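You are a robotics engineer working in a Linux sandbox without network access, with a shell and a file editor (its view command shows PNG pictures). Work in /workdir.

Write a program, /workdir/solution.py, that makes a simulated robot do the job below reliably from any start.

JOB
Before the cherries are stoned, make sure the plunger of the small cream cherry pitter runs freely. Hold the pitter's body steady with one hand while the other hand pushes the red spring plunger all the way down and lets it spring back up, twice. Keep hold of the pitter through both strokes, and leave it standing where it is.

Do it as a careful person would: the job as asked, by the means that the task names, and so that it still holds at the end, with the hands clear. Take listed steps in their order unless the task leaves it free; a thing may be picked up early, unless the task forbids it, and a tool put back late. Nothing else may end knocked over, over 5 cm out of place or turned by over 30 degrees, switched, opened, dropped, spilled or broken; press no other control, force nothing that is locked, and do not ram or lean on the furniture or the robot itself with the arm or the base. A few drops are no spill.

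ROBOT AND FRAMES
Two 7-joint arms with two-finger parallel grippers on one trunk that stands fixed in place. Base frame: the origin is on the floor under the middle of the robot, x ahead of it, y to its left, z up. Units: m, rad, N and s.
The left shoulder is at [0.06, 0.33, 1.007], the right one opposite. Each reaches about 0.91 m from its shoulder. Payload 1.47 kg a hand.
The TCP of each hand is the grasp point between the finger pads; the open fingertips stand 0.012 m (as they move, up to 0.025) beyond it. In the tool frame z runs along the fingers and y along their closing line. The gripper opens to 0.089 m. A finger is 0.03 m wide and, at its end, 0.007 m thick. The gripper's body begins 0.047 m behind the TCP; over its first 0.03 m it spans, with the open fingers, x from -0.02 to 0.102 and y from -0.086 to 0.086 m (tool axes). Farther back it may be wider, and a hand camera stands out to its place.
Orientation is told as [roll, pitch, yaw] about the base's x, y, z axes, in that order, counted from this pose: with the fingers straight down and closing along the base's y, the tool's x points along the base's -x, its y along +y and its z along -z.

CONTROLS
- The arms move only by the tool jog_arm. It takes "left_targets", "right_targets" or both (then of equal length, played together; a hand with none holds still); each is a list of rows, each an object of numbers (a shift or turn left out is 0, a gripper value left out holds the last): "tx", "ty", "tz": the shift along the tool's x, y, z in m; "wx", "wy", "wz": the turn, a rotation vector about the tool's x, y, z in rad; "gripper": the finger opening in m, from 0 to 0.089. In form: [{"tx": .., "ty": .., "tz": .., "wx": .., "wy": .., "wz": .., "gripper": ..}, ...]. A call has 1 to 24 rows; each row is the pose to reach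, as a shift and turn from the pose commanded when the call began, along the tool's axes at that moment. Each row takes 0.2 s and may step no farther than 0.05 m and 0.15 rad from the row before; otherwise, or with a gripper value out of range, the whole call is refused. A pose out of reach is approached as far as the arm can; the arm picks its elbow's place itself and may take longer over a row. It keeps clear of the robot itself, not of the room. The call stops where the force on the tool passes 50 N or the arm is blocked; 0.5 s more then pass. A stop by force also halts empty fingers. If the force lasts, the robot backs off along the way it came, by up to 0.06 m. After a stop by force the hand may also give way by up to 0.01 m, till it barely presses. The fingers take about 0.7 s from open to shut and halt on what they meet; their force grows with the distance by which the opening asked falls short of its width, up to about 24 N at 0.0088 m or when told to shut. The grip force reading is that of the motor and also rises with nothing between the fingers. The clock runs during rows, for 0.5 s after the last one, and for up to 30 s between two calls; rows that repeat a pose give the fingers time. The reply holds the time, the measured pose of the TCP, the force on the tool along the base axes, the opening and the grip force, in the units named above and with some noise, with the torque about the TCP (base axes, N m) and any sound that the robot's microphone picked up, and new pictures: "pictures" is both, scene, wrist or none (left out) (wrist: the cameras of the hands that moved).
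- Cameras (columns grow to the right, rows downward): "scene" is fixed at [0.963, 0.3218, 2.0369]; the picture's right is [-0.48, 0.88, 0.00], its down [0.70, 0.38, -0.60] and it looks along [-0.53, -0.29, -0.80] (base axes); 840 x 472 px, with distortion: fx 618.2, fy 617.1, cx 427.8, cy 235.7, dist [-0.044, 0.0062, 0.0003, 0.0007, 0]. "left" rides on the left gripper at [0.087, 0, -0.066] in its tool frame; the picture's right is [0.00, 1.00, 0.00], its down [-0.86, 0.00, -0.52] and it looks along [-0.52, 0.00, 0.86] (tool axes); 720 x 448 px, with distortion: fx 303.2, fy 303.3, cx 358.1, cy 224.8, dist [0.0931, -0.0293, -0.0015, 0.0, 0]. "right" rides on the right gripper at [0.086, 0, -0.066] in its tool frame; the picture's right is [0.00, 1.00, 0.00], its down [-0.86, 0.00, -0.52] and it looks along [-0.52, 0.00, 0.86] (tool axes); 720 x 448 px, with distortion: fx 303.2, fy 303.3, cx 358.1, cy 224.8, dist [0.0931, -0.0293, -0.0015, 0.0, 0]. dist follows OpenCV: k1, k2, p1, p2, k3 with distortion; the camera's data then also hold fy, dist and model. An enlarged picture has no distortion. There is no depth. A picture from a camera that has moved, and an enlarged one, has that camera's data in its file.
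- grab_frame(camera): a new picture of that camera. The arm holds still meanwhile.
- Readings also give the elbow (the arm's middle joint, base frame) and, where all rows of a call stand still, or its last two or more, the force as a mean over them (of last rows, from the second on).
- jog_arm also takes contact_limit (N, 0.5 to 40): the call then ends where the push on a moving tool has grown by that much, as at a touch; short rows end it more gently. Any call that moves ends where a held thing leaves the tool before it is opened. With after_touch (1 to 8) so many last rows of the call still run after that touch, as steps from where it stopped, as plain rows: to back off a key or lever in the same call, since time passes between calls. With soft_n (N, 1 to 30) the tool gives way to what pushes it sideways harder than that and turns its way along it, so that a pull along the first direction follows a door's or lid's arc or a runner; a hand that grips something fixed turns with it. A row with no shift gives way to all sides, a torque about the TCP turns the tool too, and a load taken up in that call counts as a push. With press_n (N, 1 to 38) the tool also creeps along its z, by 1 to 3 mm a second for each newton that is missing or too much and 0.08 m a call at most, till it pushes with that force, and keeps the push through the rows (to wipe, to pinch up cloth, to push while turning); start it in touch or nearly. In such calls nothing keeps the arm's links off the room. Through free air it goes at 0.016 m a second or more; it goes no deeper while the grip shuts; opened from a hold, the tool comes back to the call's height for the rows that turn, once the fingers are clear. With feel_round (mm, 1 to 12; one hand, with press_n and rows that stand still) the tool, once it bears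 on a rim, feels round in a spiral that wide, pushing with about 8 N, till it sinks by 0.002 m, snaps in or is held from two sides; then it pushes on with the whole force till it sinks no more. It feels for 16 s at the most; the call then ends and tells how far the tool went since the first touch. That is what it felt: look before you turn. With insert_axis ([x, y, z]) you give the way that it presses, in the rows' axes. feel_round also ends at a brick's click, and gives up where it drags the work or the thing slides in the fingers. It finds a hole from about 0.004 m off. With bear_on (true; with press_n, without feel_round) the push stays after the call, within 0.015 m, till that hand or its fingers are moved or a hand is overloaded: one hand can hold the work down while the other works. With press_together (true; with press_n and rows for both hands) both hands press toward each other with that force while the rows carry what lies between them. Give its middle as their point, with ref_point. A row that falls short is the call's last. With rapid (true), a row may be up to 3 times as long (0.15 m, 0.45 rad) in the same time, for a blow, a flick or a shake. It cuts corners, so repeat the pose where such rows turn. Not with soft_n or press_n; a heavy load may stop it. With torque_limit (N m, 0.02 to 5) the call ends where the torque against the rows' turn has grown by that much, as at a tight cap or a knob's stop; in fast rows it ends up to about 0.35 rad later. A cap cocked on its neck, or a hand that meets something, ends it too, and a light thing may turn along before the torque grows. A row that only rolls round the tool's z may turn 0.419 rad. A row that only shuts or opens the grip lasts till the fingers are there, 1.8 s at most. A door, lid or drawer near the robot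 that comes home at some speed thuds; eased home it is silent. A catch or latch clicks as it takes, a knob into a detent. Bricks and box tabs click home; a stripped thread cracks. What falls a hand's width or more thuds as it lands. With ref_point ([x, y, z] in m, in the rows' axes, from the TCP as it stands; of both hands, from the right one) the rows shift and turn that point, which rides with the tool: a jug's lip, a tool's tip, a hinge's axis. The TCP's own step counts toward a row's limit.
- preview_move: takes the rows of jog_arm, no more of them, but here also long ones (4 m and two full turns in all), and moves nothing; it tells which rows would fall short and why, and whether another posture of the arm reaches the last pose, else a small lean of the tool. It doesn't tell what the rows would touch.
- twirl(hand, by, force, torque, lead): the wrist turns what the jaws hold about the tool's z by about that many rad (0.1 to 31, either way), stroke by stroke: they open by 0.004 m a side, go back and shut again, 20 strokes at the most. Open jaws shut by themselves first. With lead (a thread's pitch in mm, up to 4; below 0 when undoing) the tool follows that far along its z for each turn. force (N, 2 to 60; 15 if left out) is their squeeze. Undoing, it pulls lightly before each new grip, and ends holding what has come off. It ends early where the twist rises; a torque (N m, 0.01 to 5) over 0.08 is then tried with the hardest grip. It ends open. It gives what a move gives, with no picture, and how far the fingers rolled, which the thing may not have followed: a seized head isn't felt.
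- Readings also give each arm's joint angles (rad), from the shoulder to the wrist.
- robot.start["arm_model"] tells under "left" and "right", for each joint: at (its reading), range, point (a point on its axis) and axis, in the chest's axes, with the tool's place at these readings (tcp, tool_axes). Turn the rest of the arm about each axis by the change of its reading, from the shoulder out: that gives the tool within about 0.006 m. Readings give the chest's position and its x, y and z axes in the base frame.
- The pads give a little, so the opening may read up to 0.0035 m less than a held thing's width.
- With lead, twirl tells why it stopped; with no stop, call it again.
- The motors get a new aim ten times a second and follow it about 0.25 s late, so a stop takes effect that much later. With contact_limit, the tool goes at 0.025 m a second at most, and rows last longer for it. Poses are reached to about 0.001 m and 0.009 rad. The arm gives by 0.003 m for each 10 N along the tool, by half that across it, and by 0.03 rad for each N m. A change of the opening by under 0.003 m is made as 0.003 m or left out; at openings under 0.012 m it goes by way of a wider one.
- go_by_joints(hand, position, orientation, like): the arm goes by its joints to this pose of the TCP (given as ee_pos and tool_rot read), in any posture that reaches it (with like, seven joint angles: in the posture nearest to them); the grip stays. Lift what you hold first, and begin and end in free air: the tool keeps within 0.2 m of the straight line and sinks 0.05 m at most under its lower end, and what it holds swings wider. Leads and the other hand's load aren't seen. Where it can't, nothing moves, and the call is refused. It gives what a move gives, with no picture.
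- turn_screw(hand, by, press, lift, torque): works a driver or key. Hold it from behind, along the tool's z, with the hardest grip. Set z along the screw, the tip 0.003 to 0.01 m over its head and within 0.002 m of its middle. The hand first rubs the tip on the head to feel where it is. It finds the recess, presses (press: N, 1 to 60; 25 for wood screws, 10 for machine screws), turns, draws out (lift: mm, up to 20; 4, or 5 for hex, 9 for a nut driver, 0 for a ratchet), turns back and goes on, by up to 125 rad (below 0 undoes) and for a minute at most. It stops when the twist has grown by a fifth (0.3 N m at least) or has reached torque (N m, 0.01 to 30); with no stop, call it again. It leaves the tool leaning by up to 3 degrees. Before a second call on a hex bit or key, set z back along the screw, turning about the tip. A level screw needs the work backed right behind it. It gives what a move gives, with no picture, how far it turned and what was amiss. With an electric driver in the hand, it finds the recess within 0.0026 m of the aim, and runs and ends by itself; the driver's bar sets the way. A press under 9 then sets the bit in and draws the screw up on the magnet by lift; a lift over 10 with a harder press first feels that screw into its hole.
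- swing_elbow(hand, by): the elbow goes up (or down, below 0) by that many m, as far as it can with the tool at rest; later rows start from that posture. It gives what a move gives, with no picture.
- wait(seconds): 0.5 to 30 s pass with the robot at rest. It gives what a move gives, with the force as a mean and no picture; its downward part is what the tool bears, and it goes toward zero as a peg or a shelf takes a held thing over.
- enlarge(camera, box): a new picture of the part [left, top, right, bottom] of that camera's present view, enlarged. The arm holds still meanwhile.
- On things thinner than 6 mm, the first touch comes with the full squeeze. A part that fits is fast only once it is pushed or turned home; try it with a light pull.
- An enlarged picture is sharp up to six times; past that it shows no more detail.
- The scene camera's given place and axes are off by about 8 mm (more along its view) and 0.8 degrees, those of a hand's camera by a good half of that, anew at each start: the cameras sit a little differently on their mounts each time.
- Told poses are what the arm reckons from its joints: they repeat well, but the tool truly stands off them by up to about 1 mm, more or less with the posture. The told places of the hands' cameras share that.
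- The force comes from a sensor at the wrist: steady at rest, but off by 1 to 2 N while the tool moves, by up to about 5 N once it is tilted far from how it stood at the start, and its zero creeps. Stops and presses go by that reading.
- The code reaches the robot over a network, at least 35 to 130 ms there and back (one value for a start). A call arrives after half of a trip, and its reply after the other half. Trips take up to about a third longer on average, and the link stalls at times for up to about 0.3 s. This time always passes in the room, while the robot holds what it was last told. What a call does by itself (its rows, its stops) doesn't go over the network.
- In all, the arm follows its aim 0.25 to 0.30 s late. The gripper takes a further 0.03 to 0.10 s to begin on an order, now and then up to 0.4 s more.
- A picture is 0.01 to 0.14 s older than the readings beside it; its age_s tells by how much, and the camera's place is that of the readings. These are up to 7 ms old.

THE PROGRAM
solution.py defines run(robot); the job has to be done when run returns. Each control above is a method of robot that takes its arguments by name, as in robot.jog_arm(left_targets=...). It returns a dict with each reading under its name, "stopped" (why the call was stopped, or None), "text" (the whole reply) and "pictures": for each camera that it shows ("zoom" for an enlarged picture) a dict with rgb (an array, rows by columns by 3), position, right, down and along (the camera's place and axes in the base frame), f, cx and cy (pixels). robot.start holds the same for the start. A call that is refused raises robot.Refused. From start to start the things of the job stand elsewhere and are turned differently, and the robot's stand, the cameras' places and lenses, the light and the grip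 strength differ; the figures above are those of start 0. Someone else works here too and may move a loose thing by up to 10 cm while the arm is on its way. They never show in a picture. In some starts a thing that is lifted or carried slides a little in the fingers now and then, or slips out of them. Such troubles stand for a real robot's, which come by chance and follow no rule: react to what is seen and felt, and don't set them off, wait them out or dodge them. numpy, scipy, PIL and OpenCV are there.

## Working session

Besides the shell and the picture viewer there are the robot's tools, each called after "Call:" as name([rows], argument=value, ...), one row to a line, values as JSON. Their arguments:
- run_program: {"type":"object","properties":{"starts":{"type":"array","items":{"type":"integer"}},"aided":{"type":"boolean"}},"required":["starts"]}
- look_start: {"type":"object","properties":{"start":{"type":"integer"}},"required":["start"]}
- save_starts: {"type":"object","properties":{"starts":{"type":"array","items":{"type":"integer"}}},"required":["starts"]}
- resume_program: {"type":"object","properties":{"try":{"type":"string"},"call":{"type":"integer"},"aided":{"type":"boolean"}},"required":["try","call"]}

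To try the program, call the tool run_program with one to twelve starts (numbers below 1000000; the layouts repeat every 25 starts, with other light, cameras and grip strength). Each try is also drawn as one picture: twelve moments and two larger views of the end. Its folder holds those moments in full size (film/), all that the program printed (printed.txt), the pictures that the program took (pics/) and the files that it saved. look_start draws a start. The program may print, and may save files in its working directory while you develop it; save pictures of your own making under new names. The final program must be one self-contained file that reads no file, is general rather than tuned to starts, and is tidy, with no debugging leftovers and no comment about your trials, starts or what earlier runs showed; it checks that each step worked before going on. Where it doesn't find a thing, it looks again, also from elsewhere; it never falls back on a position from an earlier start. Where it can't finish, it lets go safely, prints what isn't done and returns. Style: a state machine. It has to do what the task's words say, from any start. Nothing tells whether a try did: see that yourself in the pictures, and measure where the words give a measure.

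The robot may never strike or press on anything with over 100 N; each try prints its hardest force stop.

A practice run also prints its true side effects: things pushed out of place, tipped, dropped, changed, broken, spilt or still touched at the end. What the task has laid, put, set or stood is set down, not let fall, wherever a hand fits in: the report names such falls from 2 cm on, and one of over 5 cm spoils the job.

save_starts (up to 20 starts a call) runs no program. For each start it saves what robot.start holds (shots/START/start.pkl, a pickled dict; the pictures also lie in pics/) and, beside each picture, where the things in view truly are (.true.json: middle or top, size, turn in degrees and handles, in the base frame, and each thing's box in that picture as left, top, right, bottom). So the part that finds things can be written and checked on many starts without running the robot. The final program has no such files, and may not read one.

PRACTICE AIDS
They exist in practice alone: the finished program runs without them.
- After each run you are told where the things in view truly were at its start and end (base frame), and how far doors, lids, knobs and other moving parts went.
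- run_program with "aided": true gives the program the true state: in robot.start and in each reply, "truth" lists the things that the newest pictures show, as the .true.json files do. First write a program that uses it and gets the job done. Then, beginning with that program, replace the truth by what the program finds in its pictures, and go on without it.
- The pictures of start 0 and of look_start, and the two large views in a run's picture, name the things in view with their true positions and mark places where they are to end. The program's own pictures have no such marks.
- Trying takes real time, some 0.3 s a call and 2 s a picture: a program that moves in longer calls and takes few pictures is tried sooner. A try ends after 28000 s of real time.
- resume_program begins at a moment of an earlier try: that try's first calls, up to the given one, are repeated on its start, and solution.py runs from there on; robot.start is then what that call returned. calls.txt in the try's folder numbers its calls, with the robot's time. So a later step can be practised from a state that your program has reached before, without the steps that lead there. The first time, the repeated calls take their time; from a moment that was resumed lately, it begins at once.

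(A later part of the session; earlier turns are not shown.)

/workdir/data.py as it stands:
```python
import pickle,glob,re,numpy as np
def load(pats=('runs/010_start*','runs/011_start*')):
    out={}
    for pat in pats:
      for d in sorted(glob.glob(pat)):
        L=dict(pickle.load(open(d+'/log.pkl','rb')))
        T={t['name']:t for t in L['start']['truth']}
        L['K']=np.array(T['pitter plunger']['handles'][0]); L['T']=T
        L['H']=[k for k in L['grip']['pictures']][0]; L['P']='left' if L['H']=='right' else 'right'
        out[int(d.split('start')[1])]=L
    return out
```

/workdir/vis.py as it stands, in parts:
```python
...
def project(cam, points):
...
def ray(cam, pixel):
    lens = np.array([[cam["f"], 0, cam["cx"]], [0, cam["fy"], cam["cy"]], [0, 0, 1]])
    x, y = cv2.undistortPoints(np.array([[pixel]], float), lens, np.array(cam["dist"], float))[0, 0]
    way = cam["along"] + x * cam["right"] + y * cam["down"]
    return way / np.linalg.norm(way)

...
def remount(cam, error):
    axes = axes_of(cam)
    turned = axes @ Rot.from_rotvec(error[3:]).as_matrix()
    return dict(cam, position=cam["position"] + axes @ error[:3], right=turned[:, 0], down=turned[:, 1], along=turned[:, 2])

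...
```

View /workdir/view/s.png

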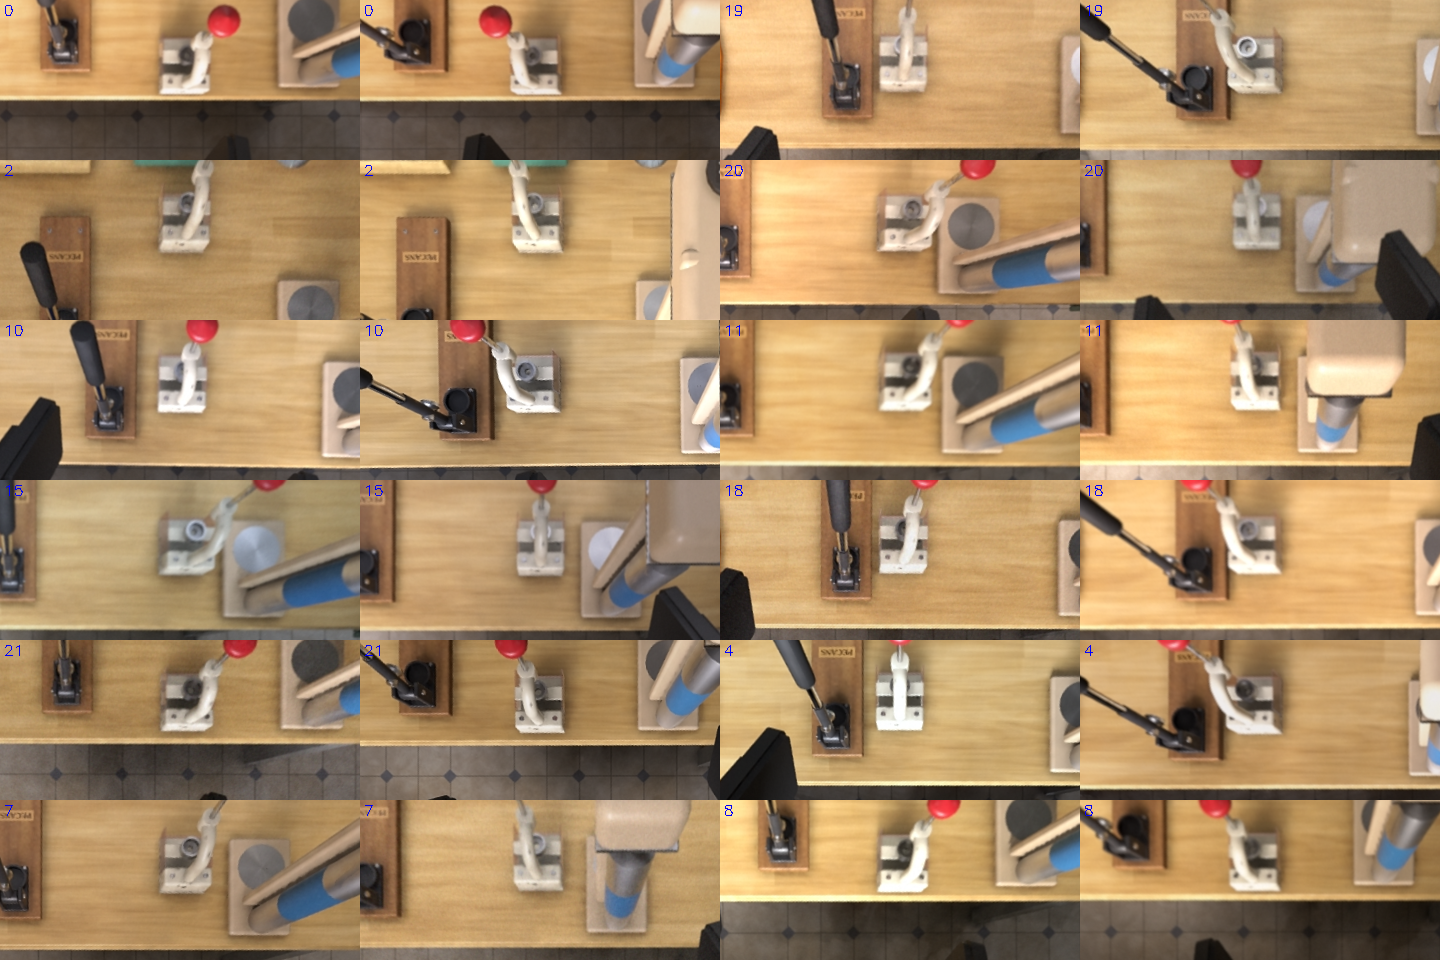

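View /workdir/view/s2.png

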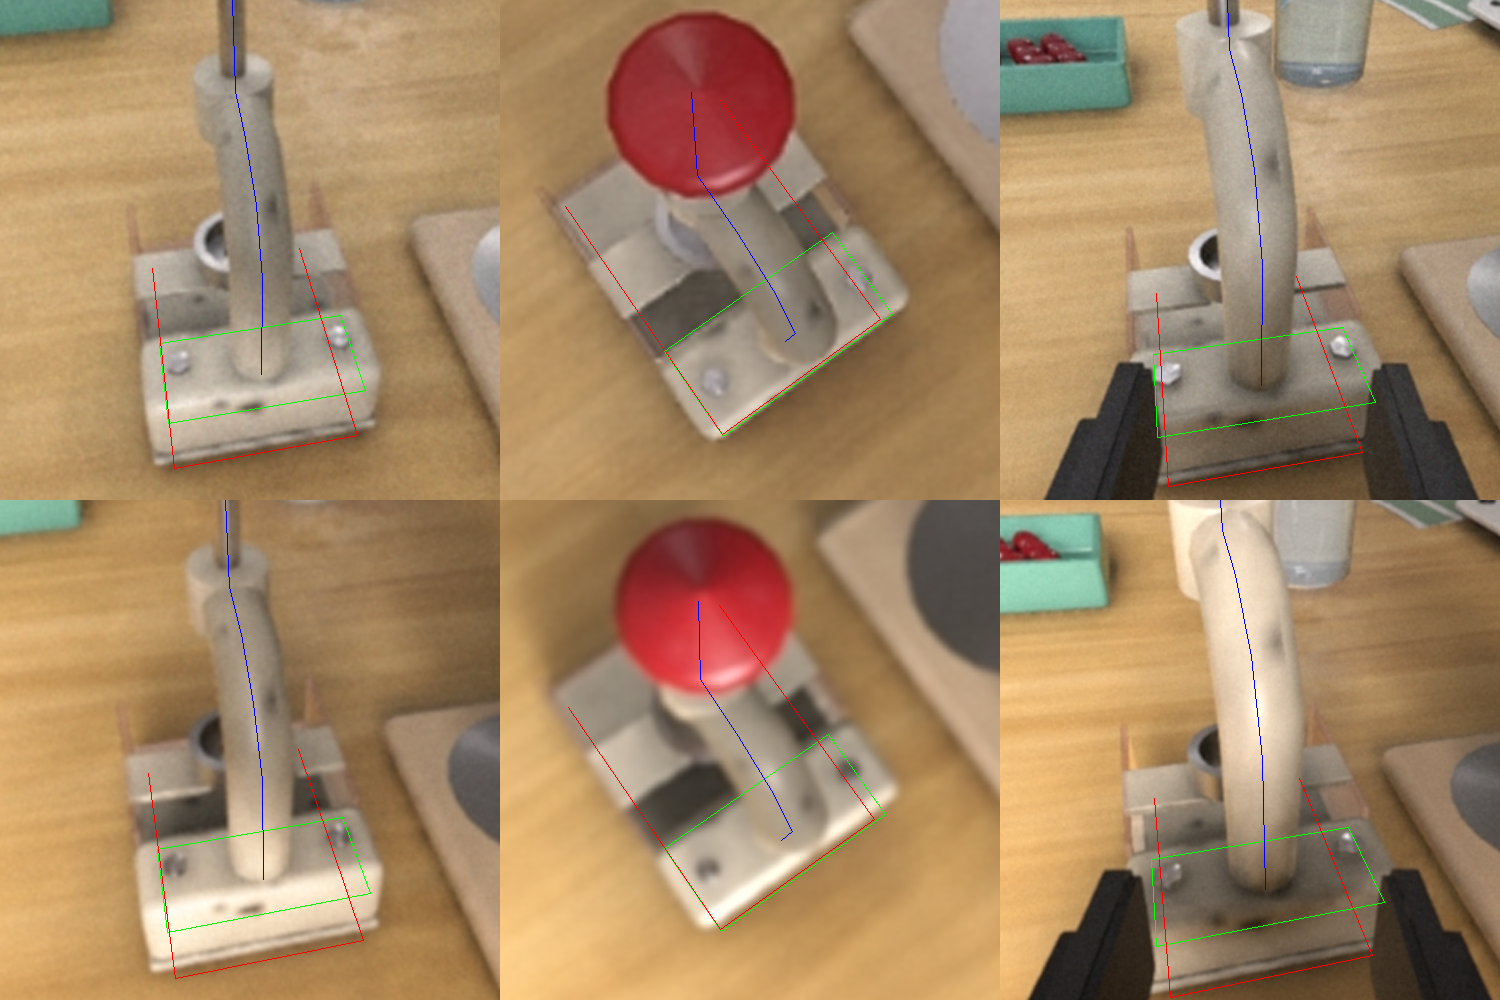

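```bash
cd /workdir && cat > vis2.py <<'E'
from vis import project, ray, sample, axes_of, remount, find_mount_error, pose, aim
import numpy as np, cv2
from collections import namedtuple
from scipy.optimize import least_squares, minimize
from scipy.spatial.transform import Rotation

KNOB_RADIUS=.021
KNOB_PROFILE=[(0,0),(.0198,-.009),(.021,-.0125),(.0192,-.019),(.0157,-.0207)]
PITTER_HEIGHT=.222
CIRCLE = np.array([(np.cos(a), np.sin(a)) for a in np.linspace(0, 2 * np.pi, 36, endpoint=False)])
KNOB = np.vstack([np.c_[r * CIRCLE, np.full(len(CIRCLE), z)] for r, z in KNOB_PROFILE])
BASE = np.array([(x, y, z) for x in (-.065, .036) for y in (-.044, .044) for z in (-.218, -.190)])
ARCH = np.array([(-.052, 0, -.19), (-.052, 0, -.135), (-.04, 0, -.112), (-.02, 0, -.1), (0, 0, -.095)])
Sighting = namedtuple("Sighting", "top weight cover")

def red_blobs(cam):
    r, g, b = cv2.split(cv2.GaussianBlur(cam["rgb"].astype(np.float32), (0, 0), 0.7))
    mask = ((r > 1.8 * g) & (r > 1.5 * b) & (r > 35) & (g - b < 0.2 * (r - b))).astype(np.uint8)
    mask = cv2.morphologyEx(mask, cv2.MORPH_OPEN, np.ones((3, 3), np.uint8))
    for outline in cv2.findContours(mask, cv2.RETR_EXTERNAL, cv2.CHAIN_APPROX_NONE)[0]:
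        if cv2.contourArea(outline) > 120:
            filled = cv2.drawContours(np.zeros_like(mask), [outline], 0, 1, cv2.FILLED)
            _, radius, _, middle = cv2.minMaxLoc(cv2.distanceTransform(filled, cv2.DIST_L2, 5))
            yield outline[:, 0].astype(float), middle, radius

def off_outline(top, cam, pixels):
    reach = (project(cam, top + KNOB) @ CIRCLE.T).max(0)
    return (pixels @ CIRCLE.T - reach).max(1) + 1

def sightings(cam):
    found = []
    for outline, middle, radius in red_blobs(cam):
        way = ray(cam, middle)
        slant = 0.55 + 0.45 * abs(way[2])
        guess = cam["position"] + way * KNOB_RADIUS * slant * cam["f"] / radius / (way @ cam["along"]) + [0, 0, .012]
        near = outline[np.linalg.norm(outline - middle, axis=1) < 1.25 * radius / slant]
        if len(near) < 20: continue
        top = guess
        for scale in (2.5,.7):
            top = least_squares(off_outline, top, args=(cam, near), loss="cauchy", f_scale=scale, x_scale=.001,max_nfev=30).x
        centre = project(cam, top - [0, 0, .012])
        on_edge = outline[np.abs(off_outline(top, cam, outline)) < max(1.2, .06 * radius)] - centre
        cover = len(set((on_edge @ CIRCLE.T).argmax(1))) / len(CIRCLE)
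        distance = np.linalg.norm(top - cam["position"])
        along = np.outer(way, way)
        weight = (np.eye(3) - along) / (.006 * distance) ** 2 + along / (.1 * distance ** 2) ** 2
        found.append(Sighting(top, weight, cover))
    return found
E
cat > t4.py <<'E'
from data import *; from vis2 import *; import time
np.set_printoptions(precision=1,suppress=True,linewidth=200)
Dt=load(); E=pickle.load(open('E.pkl','rb')); res={}
t0=time.time()
for n,L in Dt.items():
    for t in ('survey','hover','over'):
        for h in (L['H'],L['P']):
            if h not in L[t]['pictures']: continue
            c=remount(L[t]['pictures'][h],E[n,h]); S=sightings(c); s=''; ok=0
            for a in S:
                d=a.top-L['K']
                if np.linalg.norm(d)<.05:
                    w=(L['K']-c['position']); w/=np.linalg.norm(w)
                    s=' KNOB %s dep %.1f cov %.2f'%(d*1000,d@w*1000,a.cover)+s; res.setdefault((t,h==L['H']),[]).append(np.r_[d,d@w]*1000); ok=1
                elif a.cover>.4: s+=' | other %s %.2f'%(np.round(a.top*100),a.cover)
            print(n,t,h,'' if ok else 'MISSED',s)
for k,v in res.items(): print(k,np.mean(v,0),np.std(v,0))
print(time.time()-t0)
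E
python3 t4.py
```

```text
0 survey right   KNOB [  1.5   6.4 -11.9] dep 13.2 cov 0.94 | other [ 85.  -2. 107.] 0.53
0 survey left   KNOB [ 1.4 -3.8 -8.1] dep 8.9 cov 1.00 | other [109.   5.  83.] 0.58 | other [ 79.   6. 112.] 0.47
0 hover right   KNOB [ 1.1  0.3 -1.1] dep 1.3 cov 0.94 | other [102.   8.  92.] 0.78
0 hover left   KNOB [-0.5 -1.3 -1.5] dep 1.5 cov 0.94 | other [120.   8.  73.] 0.56
0 over left   KNOB [  6.2  -2.5 -30.1] dep 30.6 cov 0.44 | other [123.  11.  70.] 0.53
19 survey left   KNOB [ 1.6 -2.1 -0.1] dep 1.3 cov 1.00 | other [129.   3.  72.] 0.53 | other [ 86.   5. 108.] 0.47
19 survey right   KNOB [-2.6 -1.8  1. ] dep -3.0 cov 1.00 | other [102.   1.  93.] 0.64 | other [154.  25.  52.] 0.47
19 hover left   KNOB [ 3.7  1.3 -0.3] dep 3.8 cov 0.94 | other [110.  -0.  91.] 0.53 | other [114.   6.  89.] 0.69
19 hover right   KNOB [ 0.3  0.6 -0. ] dep 0.2 cov 0.94 | other [ 95.   2. 101.] 0.58 | other [131.   5.  62.] 0.78
19 over right   KNOB [ 1.1  1.4 -1.2] dep 1.4 cov 0.81 | other [126.   4.  69.] 0.67
2 survey right   KNOB [-8.5 -4.1  7.3] dep -11.8 cov 0.92 | other [ 80.  -3. 107.] 0.58
2 survey left   KNOB [-3.2  0.6  2.9] dep -4.3 cov 1.00 | other [117.   2.  70.] 0.53 | other [ 83.   4. 105.] 0.47
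2 hover right   KNOB [-0.2  0.3 -0.5] dep -0.1 cov 0.78 | other [102.   3.  88.] 0.50 | other [102.   8.  88.] 0.53
2 hover left   KNOB [ 0.8 -0.3 -0.1] dep 0.3 cov 1.00 | other [116.  12.  60.] 0.83 | other [90.  1. 97.] 0.42
2 over left   KNOB [ 1.3 -1.6 -3. ] dep 3.2 cov 0.86 | other [110.  11.  40.] 0.58 | other [113.  12.  65.] 0.92
20 survey right   KNOB [10.1  3.8 -9.3] dep 13.3 cov 1.00 | other [90. -0. 97.] 0.64
20 survey left   KNOB [1.4 2.1 1. ] dep -1.4 cov 1.00 | other [119.   2.  69.] 0.56 | other [ 85.   4. 103.] 0.47
20 hover right   KNOB [ 5.5 -0.8  0.8] dep 5.2 cov 0.97 | other [102.   2.  90.] 0.64 | other [95.  7. 94.] 0.61
20 hover left   KNOB [ 2.  -0.4  0.4] dep 0.1 cov 1.00 | other [113.  15.  69.] 0.81 | other [ 86.  -1. 101.] 0.50
20 over left   KNOB [ 2.5 -1.5 -3.6] dep 4.0 cov 0.83 | other [112.  17.  72.] 0.78 | other [87. -1. 99.] 0.61
10 survey left   KNOB [ 0.5 -1.1 -1.9] dep 2.1 cov 0.97 | other [119.   1.  67.] 0.56 | other [ 86.   3. 101.] 0.44
10 survey right   KNOB [-9.9 -7.7 17.9] dep -21.4 cov 1.00 | other [ 84.  -1. 104.] 0.58 | other [120.  18.  67.] 0.53
10 hover left   KNOB [ 3.1 -1.5 -0.9] dep 3.1 cov 0.94 | other [100.  -1.  90.] 0.61 | other [98.  7. 91.] 0.67
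10 hover right   KNOB [-0.6  1.8  1.6] dep -1.4 cov 0.92 | other [ 88.   3. 101.] 0.44 | other [115.   8.  70.] 0.67
10 over right   KNOB [  5.6   2.9 -24.1] dep 24.7 cov 0.67 | other [ 88.   3. 100.] 0.42 | other [115.   6.  71.] 0.69
11 survey right   KNOB [10.6  5.8 -9.8] dep 15.0 cov 0.97 | other [ 86.   1. 107.] 0.50 | other [116.  19.  79.] 0.44
11 survey left   KNOB [ 4.8 -3.6 -3.3] dep 6.4 cov 1.00 | other [113.  11.  81.] 0.44
11 hover right   KNOB [-1.8  0.3  2.6] dep -2.3 cov 1.00 | other [95. 11. 96.] 0.61 | other [91.  5. 97.] 0.61
11 hover left   KNOB [ 1.3 -2.3 -0.2] dep 0.7 cov 0.94 | other [117.  17.  73.] 0.58 | other [ 91.   4. 101.] 0.58
11 over left   KNOB [ 2.2 -2.3 -5.4] dep 5.8 cov 0.83 | other [114.  18.  77.] 0.53 | other [ 91.   3. 100.] 0.56
15 survey right   KNOB [-2.5  0.  -4.2] dep 2.1 cov 1.00 | other [93. -5. 99.] 0.56 | other [118.   7.  73.] 0.50
15 survey left   KNOB [  3.7  -9.2 -11.5] dep 14.8 cov 0.92 | other [97. -3. 95.] 0.64
15 hover right   KNOB [10.6 -1.2 -5.1] dep 11.6 cov 0.89 | other [101.   3.  92.] 0.64 | other [121.   1.  82.] 0.69
15 hover left   KNOB [ 1.  -1.6 -7.1] dep 7.3 cov 0.97 | other [122.   9.  66.] 0.58 | other [93. -5. 97.] 0.58
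15 over left   KNOB [ 0.8 -1.9 -6. ] dep 6.2 cov 0.83 | other [119.  10.  71.] 0.58 | other [94. -5. 96.] 0.58
18 survey left   KNOB [-6.9  1.2  7.3] dep -10.0 cov 1.00 | other [113.  -2.  80.] 0.50 | other [ 86.   0. 105.] 0.47
18 survey right   KNOB [-1.8  2.7 -0.8] dep 0.9 cov 1.00 | other [ 87.  -6. 105.] 0.50 | other [110.   6.  83.] 0.47
18 hover left   KNOB [ 1.3 -0.3  0.5] dep 1.1 cov 0.94 | other [94. -3. 96.] 0.53 | other [99.  2. 93.] 0.64
18 hover right   KNOB [-0.9  2.8 -2.1] dep 2.3 cov 0.92 | other [ 92.  -2. 101.] 0.42 | other [117.   1.  72.] 0.61
18 over right   KNOB [  2.9   4.5 -19.8] dep 20.2 cov 0.69 | other [117.   0.  74.] 0.64
21 survey right   KNOB [-0.5 -1.6 -1.5] dep 0.6 cov 1.00 | other [ 82.  -8. 112.] 0.53 | other [122.   6.  78.] 0.44
21 survey left   KNOB [ 2.9 -3.5 -1. ] dep 3.6 cov 1.00
21 hover right   KNOB [-1.5  0.3 -0. ] dep -1.5 cov 0.92 | other [105.   2.  93.] 0.69 | other [102.  -4.  94.] 0.67
21 hover left   KNOB [ 1.8 -1.   0.2] dep 0.3 cov 1.00 | other [ 95.  -4. 101.] 0.50
21 over left   KNOB [ 1.2 -1.5 -0.6] dep 0.8 cov 0.89 | other [107.  -6.  88.] 0.56 | other [124.   5.  73.] 0.53
4 survey left   KNOB [ 11.5   0.6 -10.4] dep 15.1 cov 0.89 | other [113.  11.  81.] 0.53
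4 survey right   KNOB [-1.8  1.2 -2.3] dep 1.4 cov 1.00 | other [ 81.  -0. 109.] 0.50 | other [113.  18.  80.] 0.50
4 hover left   KNOB [2.8 0.1 0.6] dep 2.6 cov 0.94 | other [94.  7. 96.] 0.50 | other [102.  12.  93.] 0.56
4 hover right   KNOB [-0.3  0.6 -0.5] dep 0.5 cov 0.92 | other [ 92.   7. 101.] 0.44 | other [117.  11.  73.] 0.61
4 over right   KNOB [  6.3   2.2 -28.7] dep 29.3 cov 0.64 | other [116.  10.  75.] 0.56
7 survey right   KNOB [ 7.7  1.9 -6. ] dep 9.7 cov 1.00 | other [ 93.   2. 104.] 0.58 | other [133.  23.  69.] 0.44
7 survey left   KNOB [-2.9 -0.1  1.9] dep -3.1 cov 1.00 | other [125.  10.  75.] 0.53 | other [ 84.   9. 110.] 0.47
7 hover right   KNOB [1.8 0.9 0.3] dep 1.5 cov 0.89 | other [99. 11. 96.] 0.64 | other [104.   6.  94.] 0.56
7 hover left   KNOB [-0.3 -1.8 -0.2] dep 0.4 cov 1.00 | other [126.  21.  64.] 0.75 | other [97.  4. 99.] 0.56
7 over left   KNOB [ 0.3 -2.6 -3.1] dep 3.2 cov 0.89 | other [125.  19.  71.] 0.56 | other [97.  4. 98.] 0.58
8 survey right   KNOB [ 13.5  12.  -21. ] dep 27.5 cov 1.00 | other [ 83.  -4. 112.] 0.53 | other [115.  11.  85.] 0.50
8 survey left   KNOB [  8.3  -4.  -14.4] dep 17.0 cov 0.97 | other [118.   5.  81.] 0.50 | other [ 86.   5. 108.] 0.47
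8 hover right   KNOB [0.3 0.5 0.9] dep 0.0 cov 1.00 | other [108.   8.  92.] 0.72
8 hover left   KNOB [ 0.8  1.2 -3.3] dep 3.3 cov 0.94 | other [ 91.   1. 103.] 0.42 | other [141.  10.  59.] 0.47
8 over left MISSED  | other [ 62.  -0. 107.] 0.53 | other [138.  13.  60.] 0.64
('survey', True) [ 3.2  1.9 -5.1  6.5] [ 7.   4.3  7.8 10.8]
('survey', False) [ 0.  -2.3 -1.4  1.7] [4.6 3.6 7.8 9.6]
('hover', True) [ 2.2  0.  -0.2  2.2] [3.2 0.8 1.7 3.5]
('hover', False) [ 0.4 -0.1 -1.1  1.3] [0.9 1.5 2.2 2.1]
('over', False) [  2.8  -0.3 -11.4  11.8] [ 2.1  2.4 11.2 11.3]
2.2905073165893555
```

```bash
cd /workdir && cat >> vis2.py <<'E'

def fuse(group):
    weight = sum(s.weight for s in group)
    return np.linalg.solve(weight, sum(s.weight @ s.top for s in group))

def about_z(yaw): return Rotation.from_euler("z", yaw).as_matrix()

def tints(cam):
    r, g, b = cv2.split(np.log(cv2.GaussianBlur(cam["rgb"].astype(np.float32), (0, 0), 1.0) + 4))
    return np.dstack([r - g, g - b, g])

def table_view(cam, top, xs, ys):
    x, y = np.meshgrid(xs, ys, indexing="ij")
    pixels = project(cam, top + np.dstack([x, y, np.full(x.shape, -PITTER_HEIGHT)])).astype(np.float32)
    return cv2.remap(tints(cam), pixels[..., 0], pixels[..., 1], cv2.INTER_LINEAR, borderValue=(np.nan,) * 3)

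def table_tint(cam, top):
    patch=table_view(cam, top, np.arange(-.06, .12, .004), np.arange(-.2, .2, .004)).reshape(-1, 3)
    patch=patch[~np.isnan(patch[:,0])]
    t=np.median(patch, 0)
    for _ in range(5):
        t=np.median(patch[np.linalg.norm((patch-t)/[.08,.12,.5],axis=1).argsort()[:len(patch)//3]],0)
    return t

def body_mask(cam, top, yaw):
    turn = about_z(yaw)
    mask = np.zeros(cam["rgb"].shape[:2], np.uint8)
    fine = lambda points: np.round(16 * project(cam, top + points @ turn.T)).astype(np.int32)
    cv2.fillConvexPoly(mask, cv2.convexHull(fine(BASE)), 255, cv2.LINE_AA, 4)
    width = .021 * cam["f"] / ((top + ARCH[2] - cam["position"]) @ cam["along"])
    cv2.polylines(mask, [fine(ARCH)], False, 255, max(1, round(width)), cv2.LINE_AA, 4)
    return mask

def find_yaw(cams, top):
    pales = []
    for cam in cams:
        t = table_tint(cam, top)
        pales.append(np.clip((t[1] - tints(cam)[..., 1] - .1) / .06, -1, 1))
    def match(yaw, shift=0):
        return np.mean([cv2.mean(p, None)[0]*0+ float((p * (m := body_mask(c, top+shift, yaw))).sum() / max(m.sum(),1)) for c, p in zip(cams, pales)])
    yaws = np.radians(np.arange(-180, 180, 6))
    sc=np.array([match(y) for y in yaws]); y0=yaws[sc.argmax()]
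    yaws2=y0+np.radians(np.arange(-6,6.1,1)); sc2=np.array([match(y) for y in yaws2])
    f=minimize(lambda p:-match(p[0],np.r_[p[1:],0])+.002*((p[1:]/.003)**2).sum(),[y0,0,0],method='Nelder-Mead',options=dict(initial_simplex=np.r_[y0,0,0]+np.r_[[[0,0,0]],np.diag([.05,.002,.002])],xatol=3e-4,fatol=1e-3))
    return yaws2[sc2.argmax()], sc2.max(), sc[np.abs(np.angle(np.exp(1j*(yaws-y0))))>.6].max(), f.x, -f.fun
E
cat > t5.py <<'E'
from data import *; from vis2 import *; import time
from PIL import Image
np.set_printoptions(precision=2,suppress=True,linewidth=200)
Dt=load(); E=pickle.load(open('E.pkl','rb')); res={}
rows=[]
for n,L in Dt.items():
    for t in ('survey','hover'):
        t0=time.time()
        cams=[remount(L[t]['pictures'][h],E[n,h]) for h in ('left','right')]
        top=fuse([max([s for s in sightings(c) if s.top[2]>1.02],key=lambda s:s.cover) for c in cams])
        y,q,q2,x,q3=find_yaw(cams,top)
        post=top+about_z(y)@[-.052,0,0]-L['K']+[.052,0,0]; post3=top+np.r_[x[1:],0]+about_z(x[0])@[-.052,0,0]-L['K']+[.052,0,0]
        print(n,t,(top-L['K'])*1000,'yaw %.1f q %.2f next %.2f'%(np.degrees(y),q,q2),post[:2]*1000,'| 3dof %.1f %.2f'%(np.degrees(x[0]),q3),post3[:2]*1000,[table_tint(c,top) for c in cams],'%.1f'%(time.time()-t0))
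        res.setdefault(t,[]).append(np.r_[(top-L['K'])*1000,np.degrees(y),post[:2]*1000,np.degrees(x[0]),post3[:2]*1000])
        if t=='survey':
            r=[]
            for c in cams:
                v=table_view(c,top,np.arange(.12,-.2,-.002),np.arange(.36,-.36,-.002))-table_tint(c,top)
                r.append(np.nan_to_num(np.clip(128+v*[800,600,150],0,255)).astype(np.uint8))
            rows.append(np.hstack(r))
for k,v in res.items(): print(k,np.mean(v,0),np.std(v,0))
Image.fromarray(np.vstack([np.hstack(rows[i:i+2]) for i in range(0,12,2)])).save('view/s.png')
E
python3 t5.py
```

```text
0 survey [-2.65  0.51  0.66] yaw 0.0 q 0.96 next 0.72 [-2.65  0.51] | 3dof 0.4 0.96 [-2.84  0.79] [array([0.27, 0.46, 5.02], dtype=float32), array([0.27, 0.45, 4.97], dtype=float32)] 0.3
0 hover [-0.47 -0.3  -0.71] yaw -1.0 q 0.98 next 0.82 [-0.47  0.61] | 3dof -1.4 0.98 [-0.87  0.29] [array([0.26, 0.45, 4.95], dtype=float32), array([0.27, 0.46, 4.87], dtype=float32)] 0.3
19 survey [-1.33 -1.75  1.74] yaw 0.0 q 0.88 next 0.65 [-1.33 -1.75] | 3dof -0.2 0.89 [-0.41 -1.11] [array([0.22, 0.36, 5.2 ], dtype=float32), array([0.19, 0.34, 5.18], dtype=float32)] 0.3
19 hover [0.59 0.69 0.52] yaw 0.0 q 0.95 next 0.71 [0.59 0.69] | 3dof 0.1 0.96 [1.48 0.69] [array([0.22, 0.33, 5.01], dtype=float32), array([0.19, 0.35, 5.19], dtype=float32)] 0.3
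2 survey [-1.29 -0.72  0.2 ] yaw 0.0 q 0.94 next 0.66 [-1.29 -0.72] | 3dof -0.7 0.94 [-1.49 -0.44] [array([0.22, 0.4 , 4.96], dtype=float32), array([0.21, 0.41, 5.15], dtype=float32)] 0.3
2 hover [ 0.86 -0.01 -0.73] yaw 1.0 q 0.96 next 0.79 [ 0.87 -0.92] | 3dof -0.3 0.96 [ 0.29 -0.73] [array([0.23, 0.4 , 5.  ], dtype=float32), array([0.2 , 0.4 , 5.01], dtype=float32)] 0.3
20 survey [3.14 2.17 1.1 ] yaw 0.0 q 0.94 next 0.76 [3.14 2.17] | 3dof -0.1 0.95 [4.13 2.9 ] [array([0.24, 0.39, 5.28], dtype=float32), array([0.18, 0.35, 5.13], dtype=float32)] 0.3
20 hover [ 2.05 -0.21  1.7 ] yaw -1.0 q 0.95 next 0.71 [2.06 0.7 ] | 3dof -0.2 0.95 [3.3  0.58] [array([0.24, 0.38, 5.25], dtype=float32), array([0.19, 0.34, 5.16], dtype=float32)] 0.3
10 survey [-3.72  0.28  6.13] yaw -2.0 q 0.94 next 0.70 [-3.69  2.09] | 3dof -0.3 0.96 [-1.03  2.  ] [array([0.18, 0.32, 5.2 ], dtype=float32), array([0.17, 0.32, 5.19], dtype=float32)] 0.3
10 hover [ 0.07 -0.1   0.18] yaw -1.0 q 0.96 next 0.74 [0.07 0.81] | 3dof -0.0 0.96 [0.17 1.02] [array([0.18, 0.31, 4.99], dtype=float32), array([0.17, 0.33, 5.03], dtype=float32)] 0.3
11 survey [0.46 1.31 4.19] yaw 0.0 q 0.93 next 0.71 [0.46 1.31] | 3dof -0.3 0.95 [2.39 2.58] [array([0.21, 0.43, 5.25], dtype=float32), array([0.23, 0.44, 5.3 ], dtype=float32)] 0.3
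11 hover [ 0.62 -0.78  1.96] yaw 0.0 q 0.96 next 0.76 [ 0.62 -0.78] | 3dof -1.7 0.96 [ 2.61 -0.38] [array([0.21, 0.43, 5.3 ], dtype=float32), array([0.24, 0.44, 5.17], dtype=float32)] 0.3
15 survey [-3.3  -0.22 -1.99] yaw 0.0 q 0.93 next 0.76 [-3.3  -0.22] | 3dof -0.3 0.93 [-4.78 -0.67] [array([0.13, 0.29, 5.17], dtype=float32), array([0.19, 0.3 , 5.12], dtype=float32)] 0.3
15 hover [ 1.24 -0.3  -2.37] yaw 0.0 q 0.95 next 0.68 [ 1.24 -0.3 ] | 3dof -0.3 0.95 [-0.15 -0.16] [array([0.12, 0.27, 5.06], dtype=float32), array([0.18, 0.27, 5.14], dtype=float32)] 0.3
18 survey [-4.36  0.28  3.31] yaw 0.0 q 0.94 next 0.69 [-4.36  0.28] | 3dof 0.2 0.94 [-3.49  0.91] [array([0.21, 0.38, 5.15], dtype=float32), array([0.23, 0.4 , 5.28], dtype=float32)] 0.3
18 hover [-0.98  0.62  1.01] yaw 0.0 q 0.97 next 0.72 [-0.98  0.62] | 3dof 0.2 0.97 [-0.59  0.41] [array([0.21, 0.38, 5.  ], dtype=float32), array([0.24, 0.42, 5.21], dtype=float32)] 0.3
21 survey [ 0.   -2.04  0.42] yaw 1.0 q 0.97 next 0.72 [ 0.01 -2.95] | 3dof -0.6 0.98 [ 1.29 -2.62] [array([0.22, 0.44, 4.97], dtype=float32), array([0.23, 0.45, 4.92], dtype=float32)] 0.3
21 hover [ 1.58 -0.32 -0.71] yaw 1.0 q 0.96 next 0.78 [ 1.58 -1.22] | 3dof -0.2 0.97 [ 2.04 -1.69] [array([0.24, 0.44, 4.8 ], dtype=float32), array([0.25, 0.44, 4.7 ], dtype=float32)] 0.3
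4 survey [ 1.42  0.86 -0.49] yaw -1.0 q 0.91 next 0.69 [1.42 1.76] | 3dof -0.2 0.92 [2.14 2.17] [array([0.16, 0.36, 5.22], dtype=float32), array([0.21, 0.39, 5.12], dtype=float32)] 0.3
4 hover [-0.3  -0.05  1.35] yaw -1.0 q 0.96 next 0.73 [-0.29  0.85] | 3dof -0.7 0.97 [1.23 0.77] [array([0.16, 0.35, 5.06], dtype=float32), array([0.22, 0.4 , 5.01], dtype=float32)] 0.3
7 survey [-0.36 -0.69  1.42] yaw 1.0 q 0.90 next 0.62 [-0.35 -1.59] | 3dof 1.0 0.90 [-0.2  -1.86] [array([0.21, 0.37, 5.06], dtype=float32), array([0.19, 0.35, 5.17], dtype=float32)] 0.3
7 hover [-0.17 -0.1   0.87] yaw 0.0 q 0.94 next 0.71 [-0.17 -0.1 ] | 3dof -0.4 0.95 [ 0.1  -0.68] [array([0.21, 0.37, 5.06], dtype=float32), array([0.19, 0.35, 5.13], dtype=float32)] 0.3
8 survey [ 1.61  2.53 -1.01] yaw -1.0 q 0.97 next 0.74 [1.62 3.44] | 3dof 0.1 0.97 [2.15 4.  ] [array([0.21, 0.47, 5.22], dtype=float32), array([0.25, 0.5 , 5.  ], dtype=float32)] 0.3
8 hover [-0.14  0.97  0.83] yaw 0.0 q 0.98 next 0.82 [-0.14  0.97] | 3dof 0.0 0.98 [-0.01  1.16] [array([0.22, 0.47, 4.88], dtype=float32), array([0.26, 0.5 , 4.78], dtype=float32)] 0.3
survey [-0.86  0.21  1.3  -0.17 -0.86  0.36 -0.08 -0.18  0.72] [2.24 1.35 2.19 0.8  2.23 1.81 0.46 2.58 1.98]
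hover [ 0.41  0.01  0.32 -0.17  0.42  0.16 -0.41  0.8   0.11] [0.87 0.48 1.2  0.69 0.87 0.75 0.57 1.26 0.81]
```

View /workdir/view/s.png

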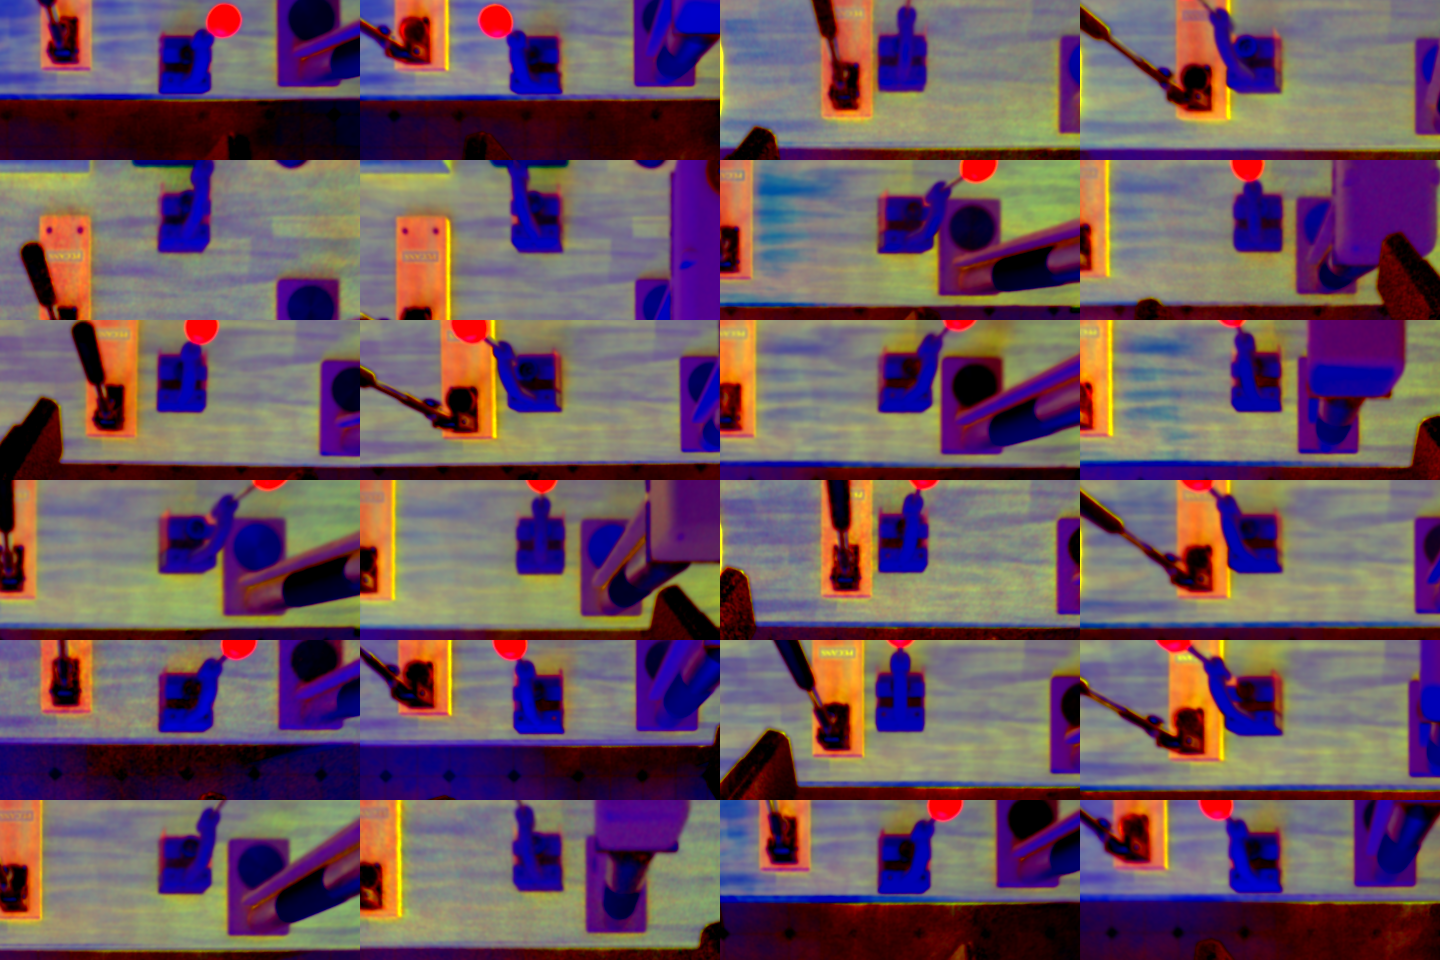

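```bash
cd /workdir && cat >> vis2.py <<'E'

def bare_table(cams, top, xs, ys):
    bare = np.zeros((len(xs), len(ys)), bool)
    for cam in cams:
        wood = table_tint(cam, top)
        red, yellow, light = np.moveaxis(table_view(cam, top, xs, ys) - wood, -1, 0)
        hue = red - yellow * wood[0] / wood[1]
        bare |= (np.abs(hue) < .055) & (np.abs(yellow) < .45 * wood[1]) & (light > -.7)
    return bare

def side_room(cams, top, dbg=None):
    step=.004
    xs, ys = np.arange(.35 - top[0], .05, step), np.arange(-.32, .321, step)
    bare = bare_table(cams, top, xs, ys)
    edge = np.argmax(bare.mean(1) > .3) + 4
    taken = ((~bare[edge:]).sum(0) * step > .035)
    if dbg is not None: dbg.append(cv2.resize(np.vstack([(bare*(150+100*(np.arange(len(xs))>=edge))[:,None])[::-1,::-1],np.zeros((120-len(xs),len(ys)))]).astype(np.uint8),None,fx=2,fy=2,interpolation=0))
    return {hand: min(side * ys[taken & (side * ys > .058)], default=.32) for hand, side in dict(left=1,right=-1).items()}
E
cat > t6.py <<'E'
from data import *; from vis2 import *; import time
from PIL import Image
np.set_printoptions(precision=3,suppress=True,linewidth=200)
Dt=load(); E=pickle.load(open('E.pkl','rb')); dbg=[]
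for n,L in Dt.items():
    cams=[remount(L['survey']['pictures'][h],E[n,h]) for h in ('left','right')]
    top=fuse([max([s for s in sightings(c) if s.top[2]>1.02],key=lambda s:s.cover) for c in cams])
    T=L['T'];K=L['K']; g=side_room(cams,top,dbg)
    print(n,np.array([g['left'],g['right']]),np.array([T['pecan sheller lever']['pivot'][1]-K[1]-.04,K[1]-T['seltzer maker']['centre'][1]-.06]))
Image.fromarray(np.vstack([np.hstack(dbg[i:i+4]) for i in range(0,12,4)])).save('view/s.png')
E
python3 t6.py
```

```text
0 [0.184 0.196] [0.19 0.19]
19 [0.06 0.32] [0.068 0.312]
2 [0.18  0.192] [0.19 0.19]
20 [0.304 0.076] [0.306 0.074]
10 [0.088 0.284] [0.097 0.283]
11 [0.296 0.084] [0.301 0.079]
15 [0.292 0.084] [0.3  0.08]
18 [0.06  0.312] [0.069 0.311]
21 [0.18  0.196] [0.19 0.19]
4 [0.072 0.304] [0.082 0.298]
7 [0.28  0.096] [0.289 0.091]
8 [0.188 0.196] [0.19 0.19]
```

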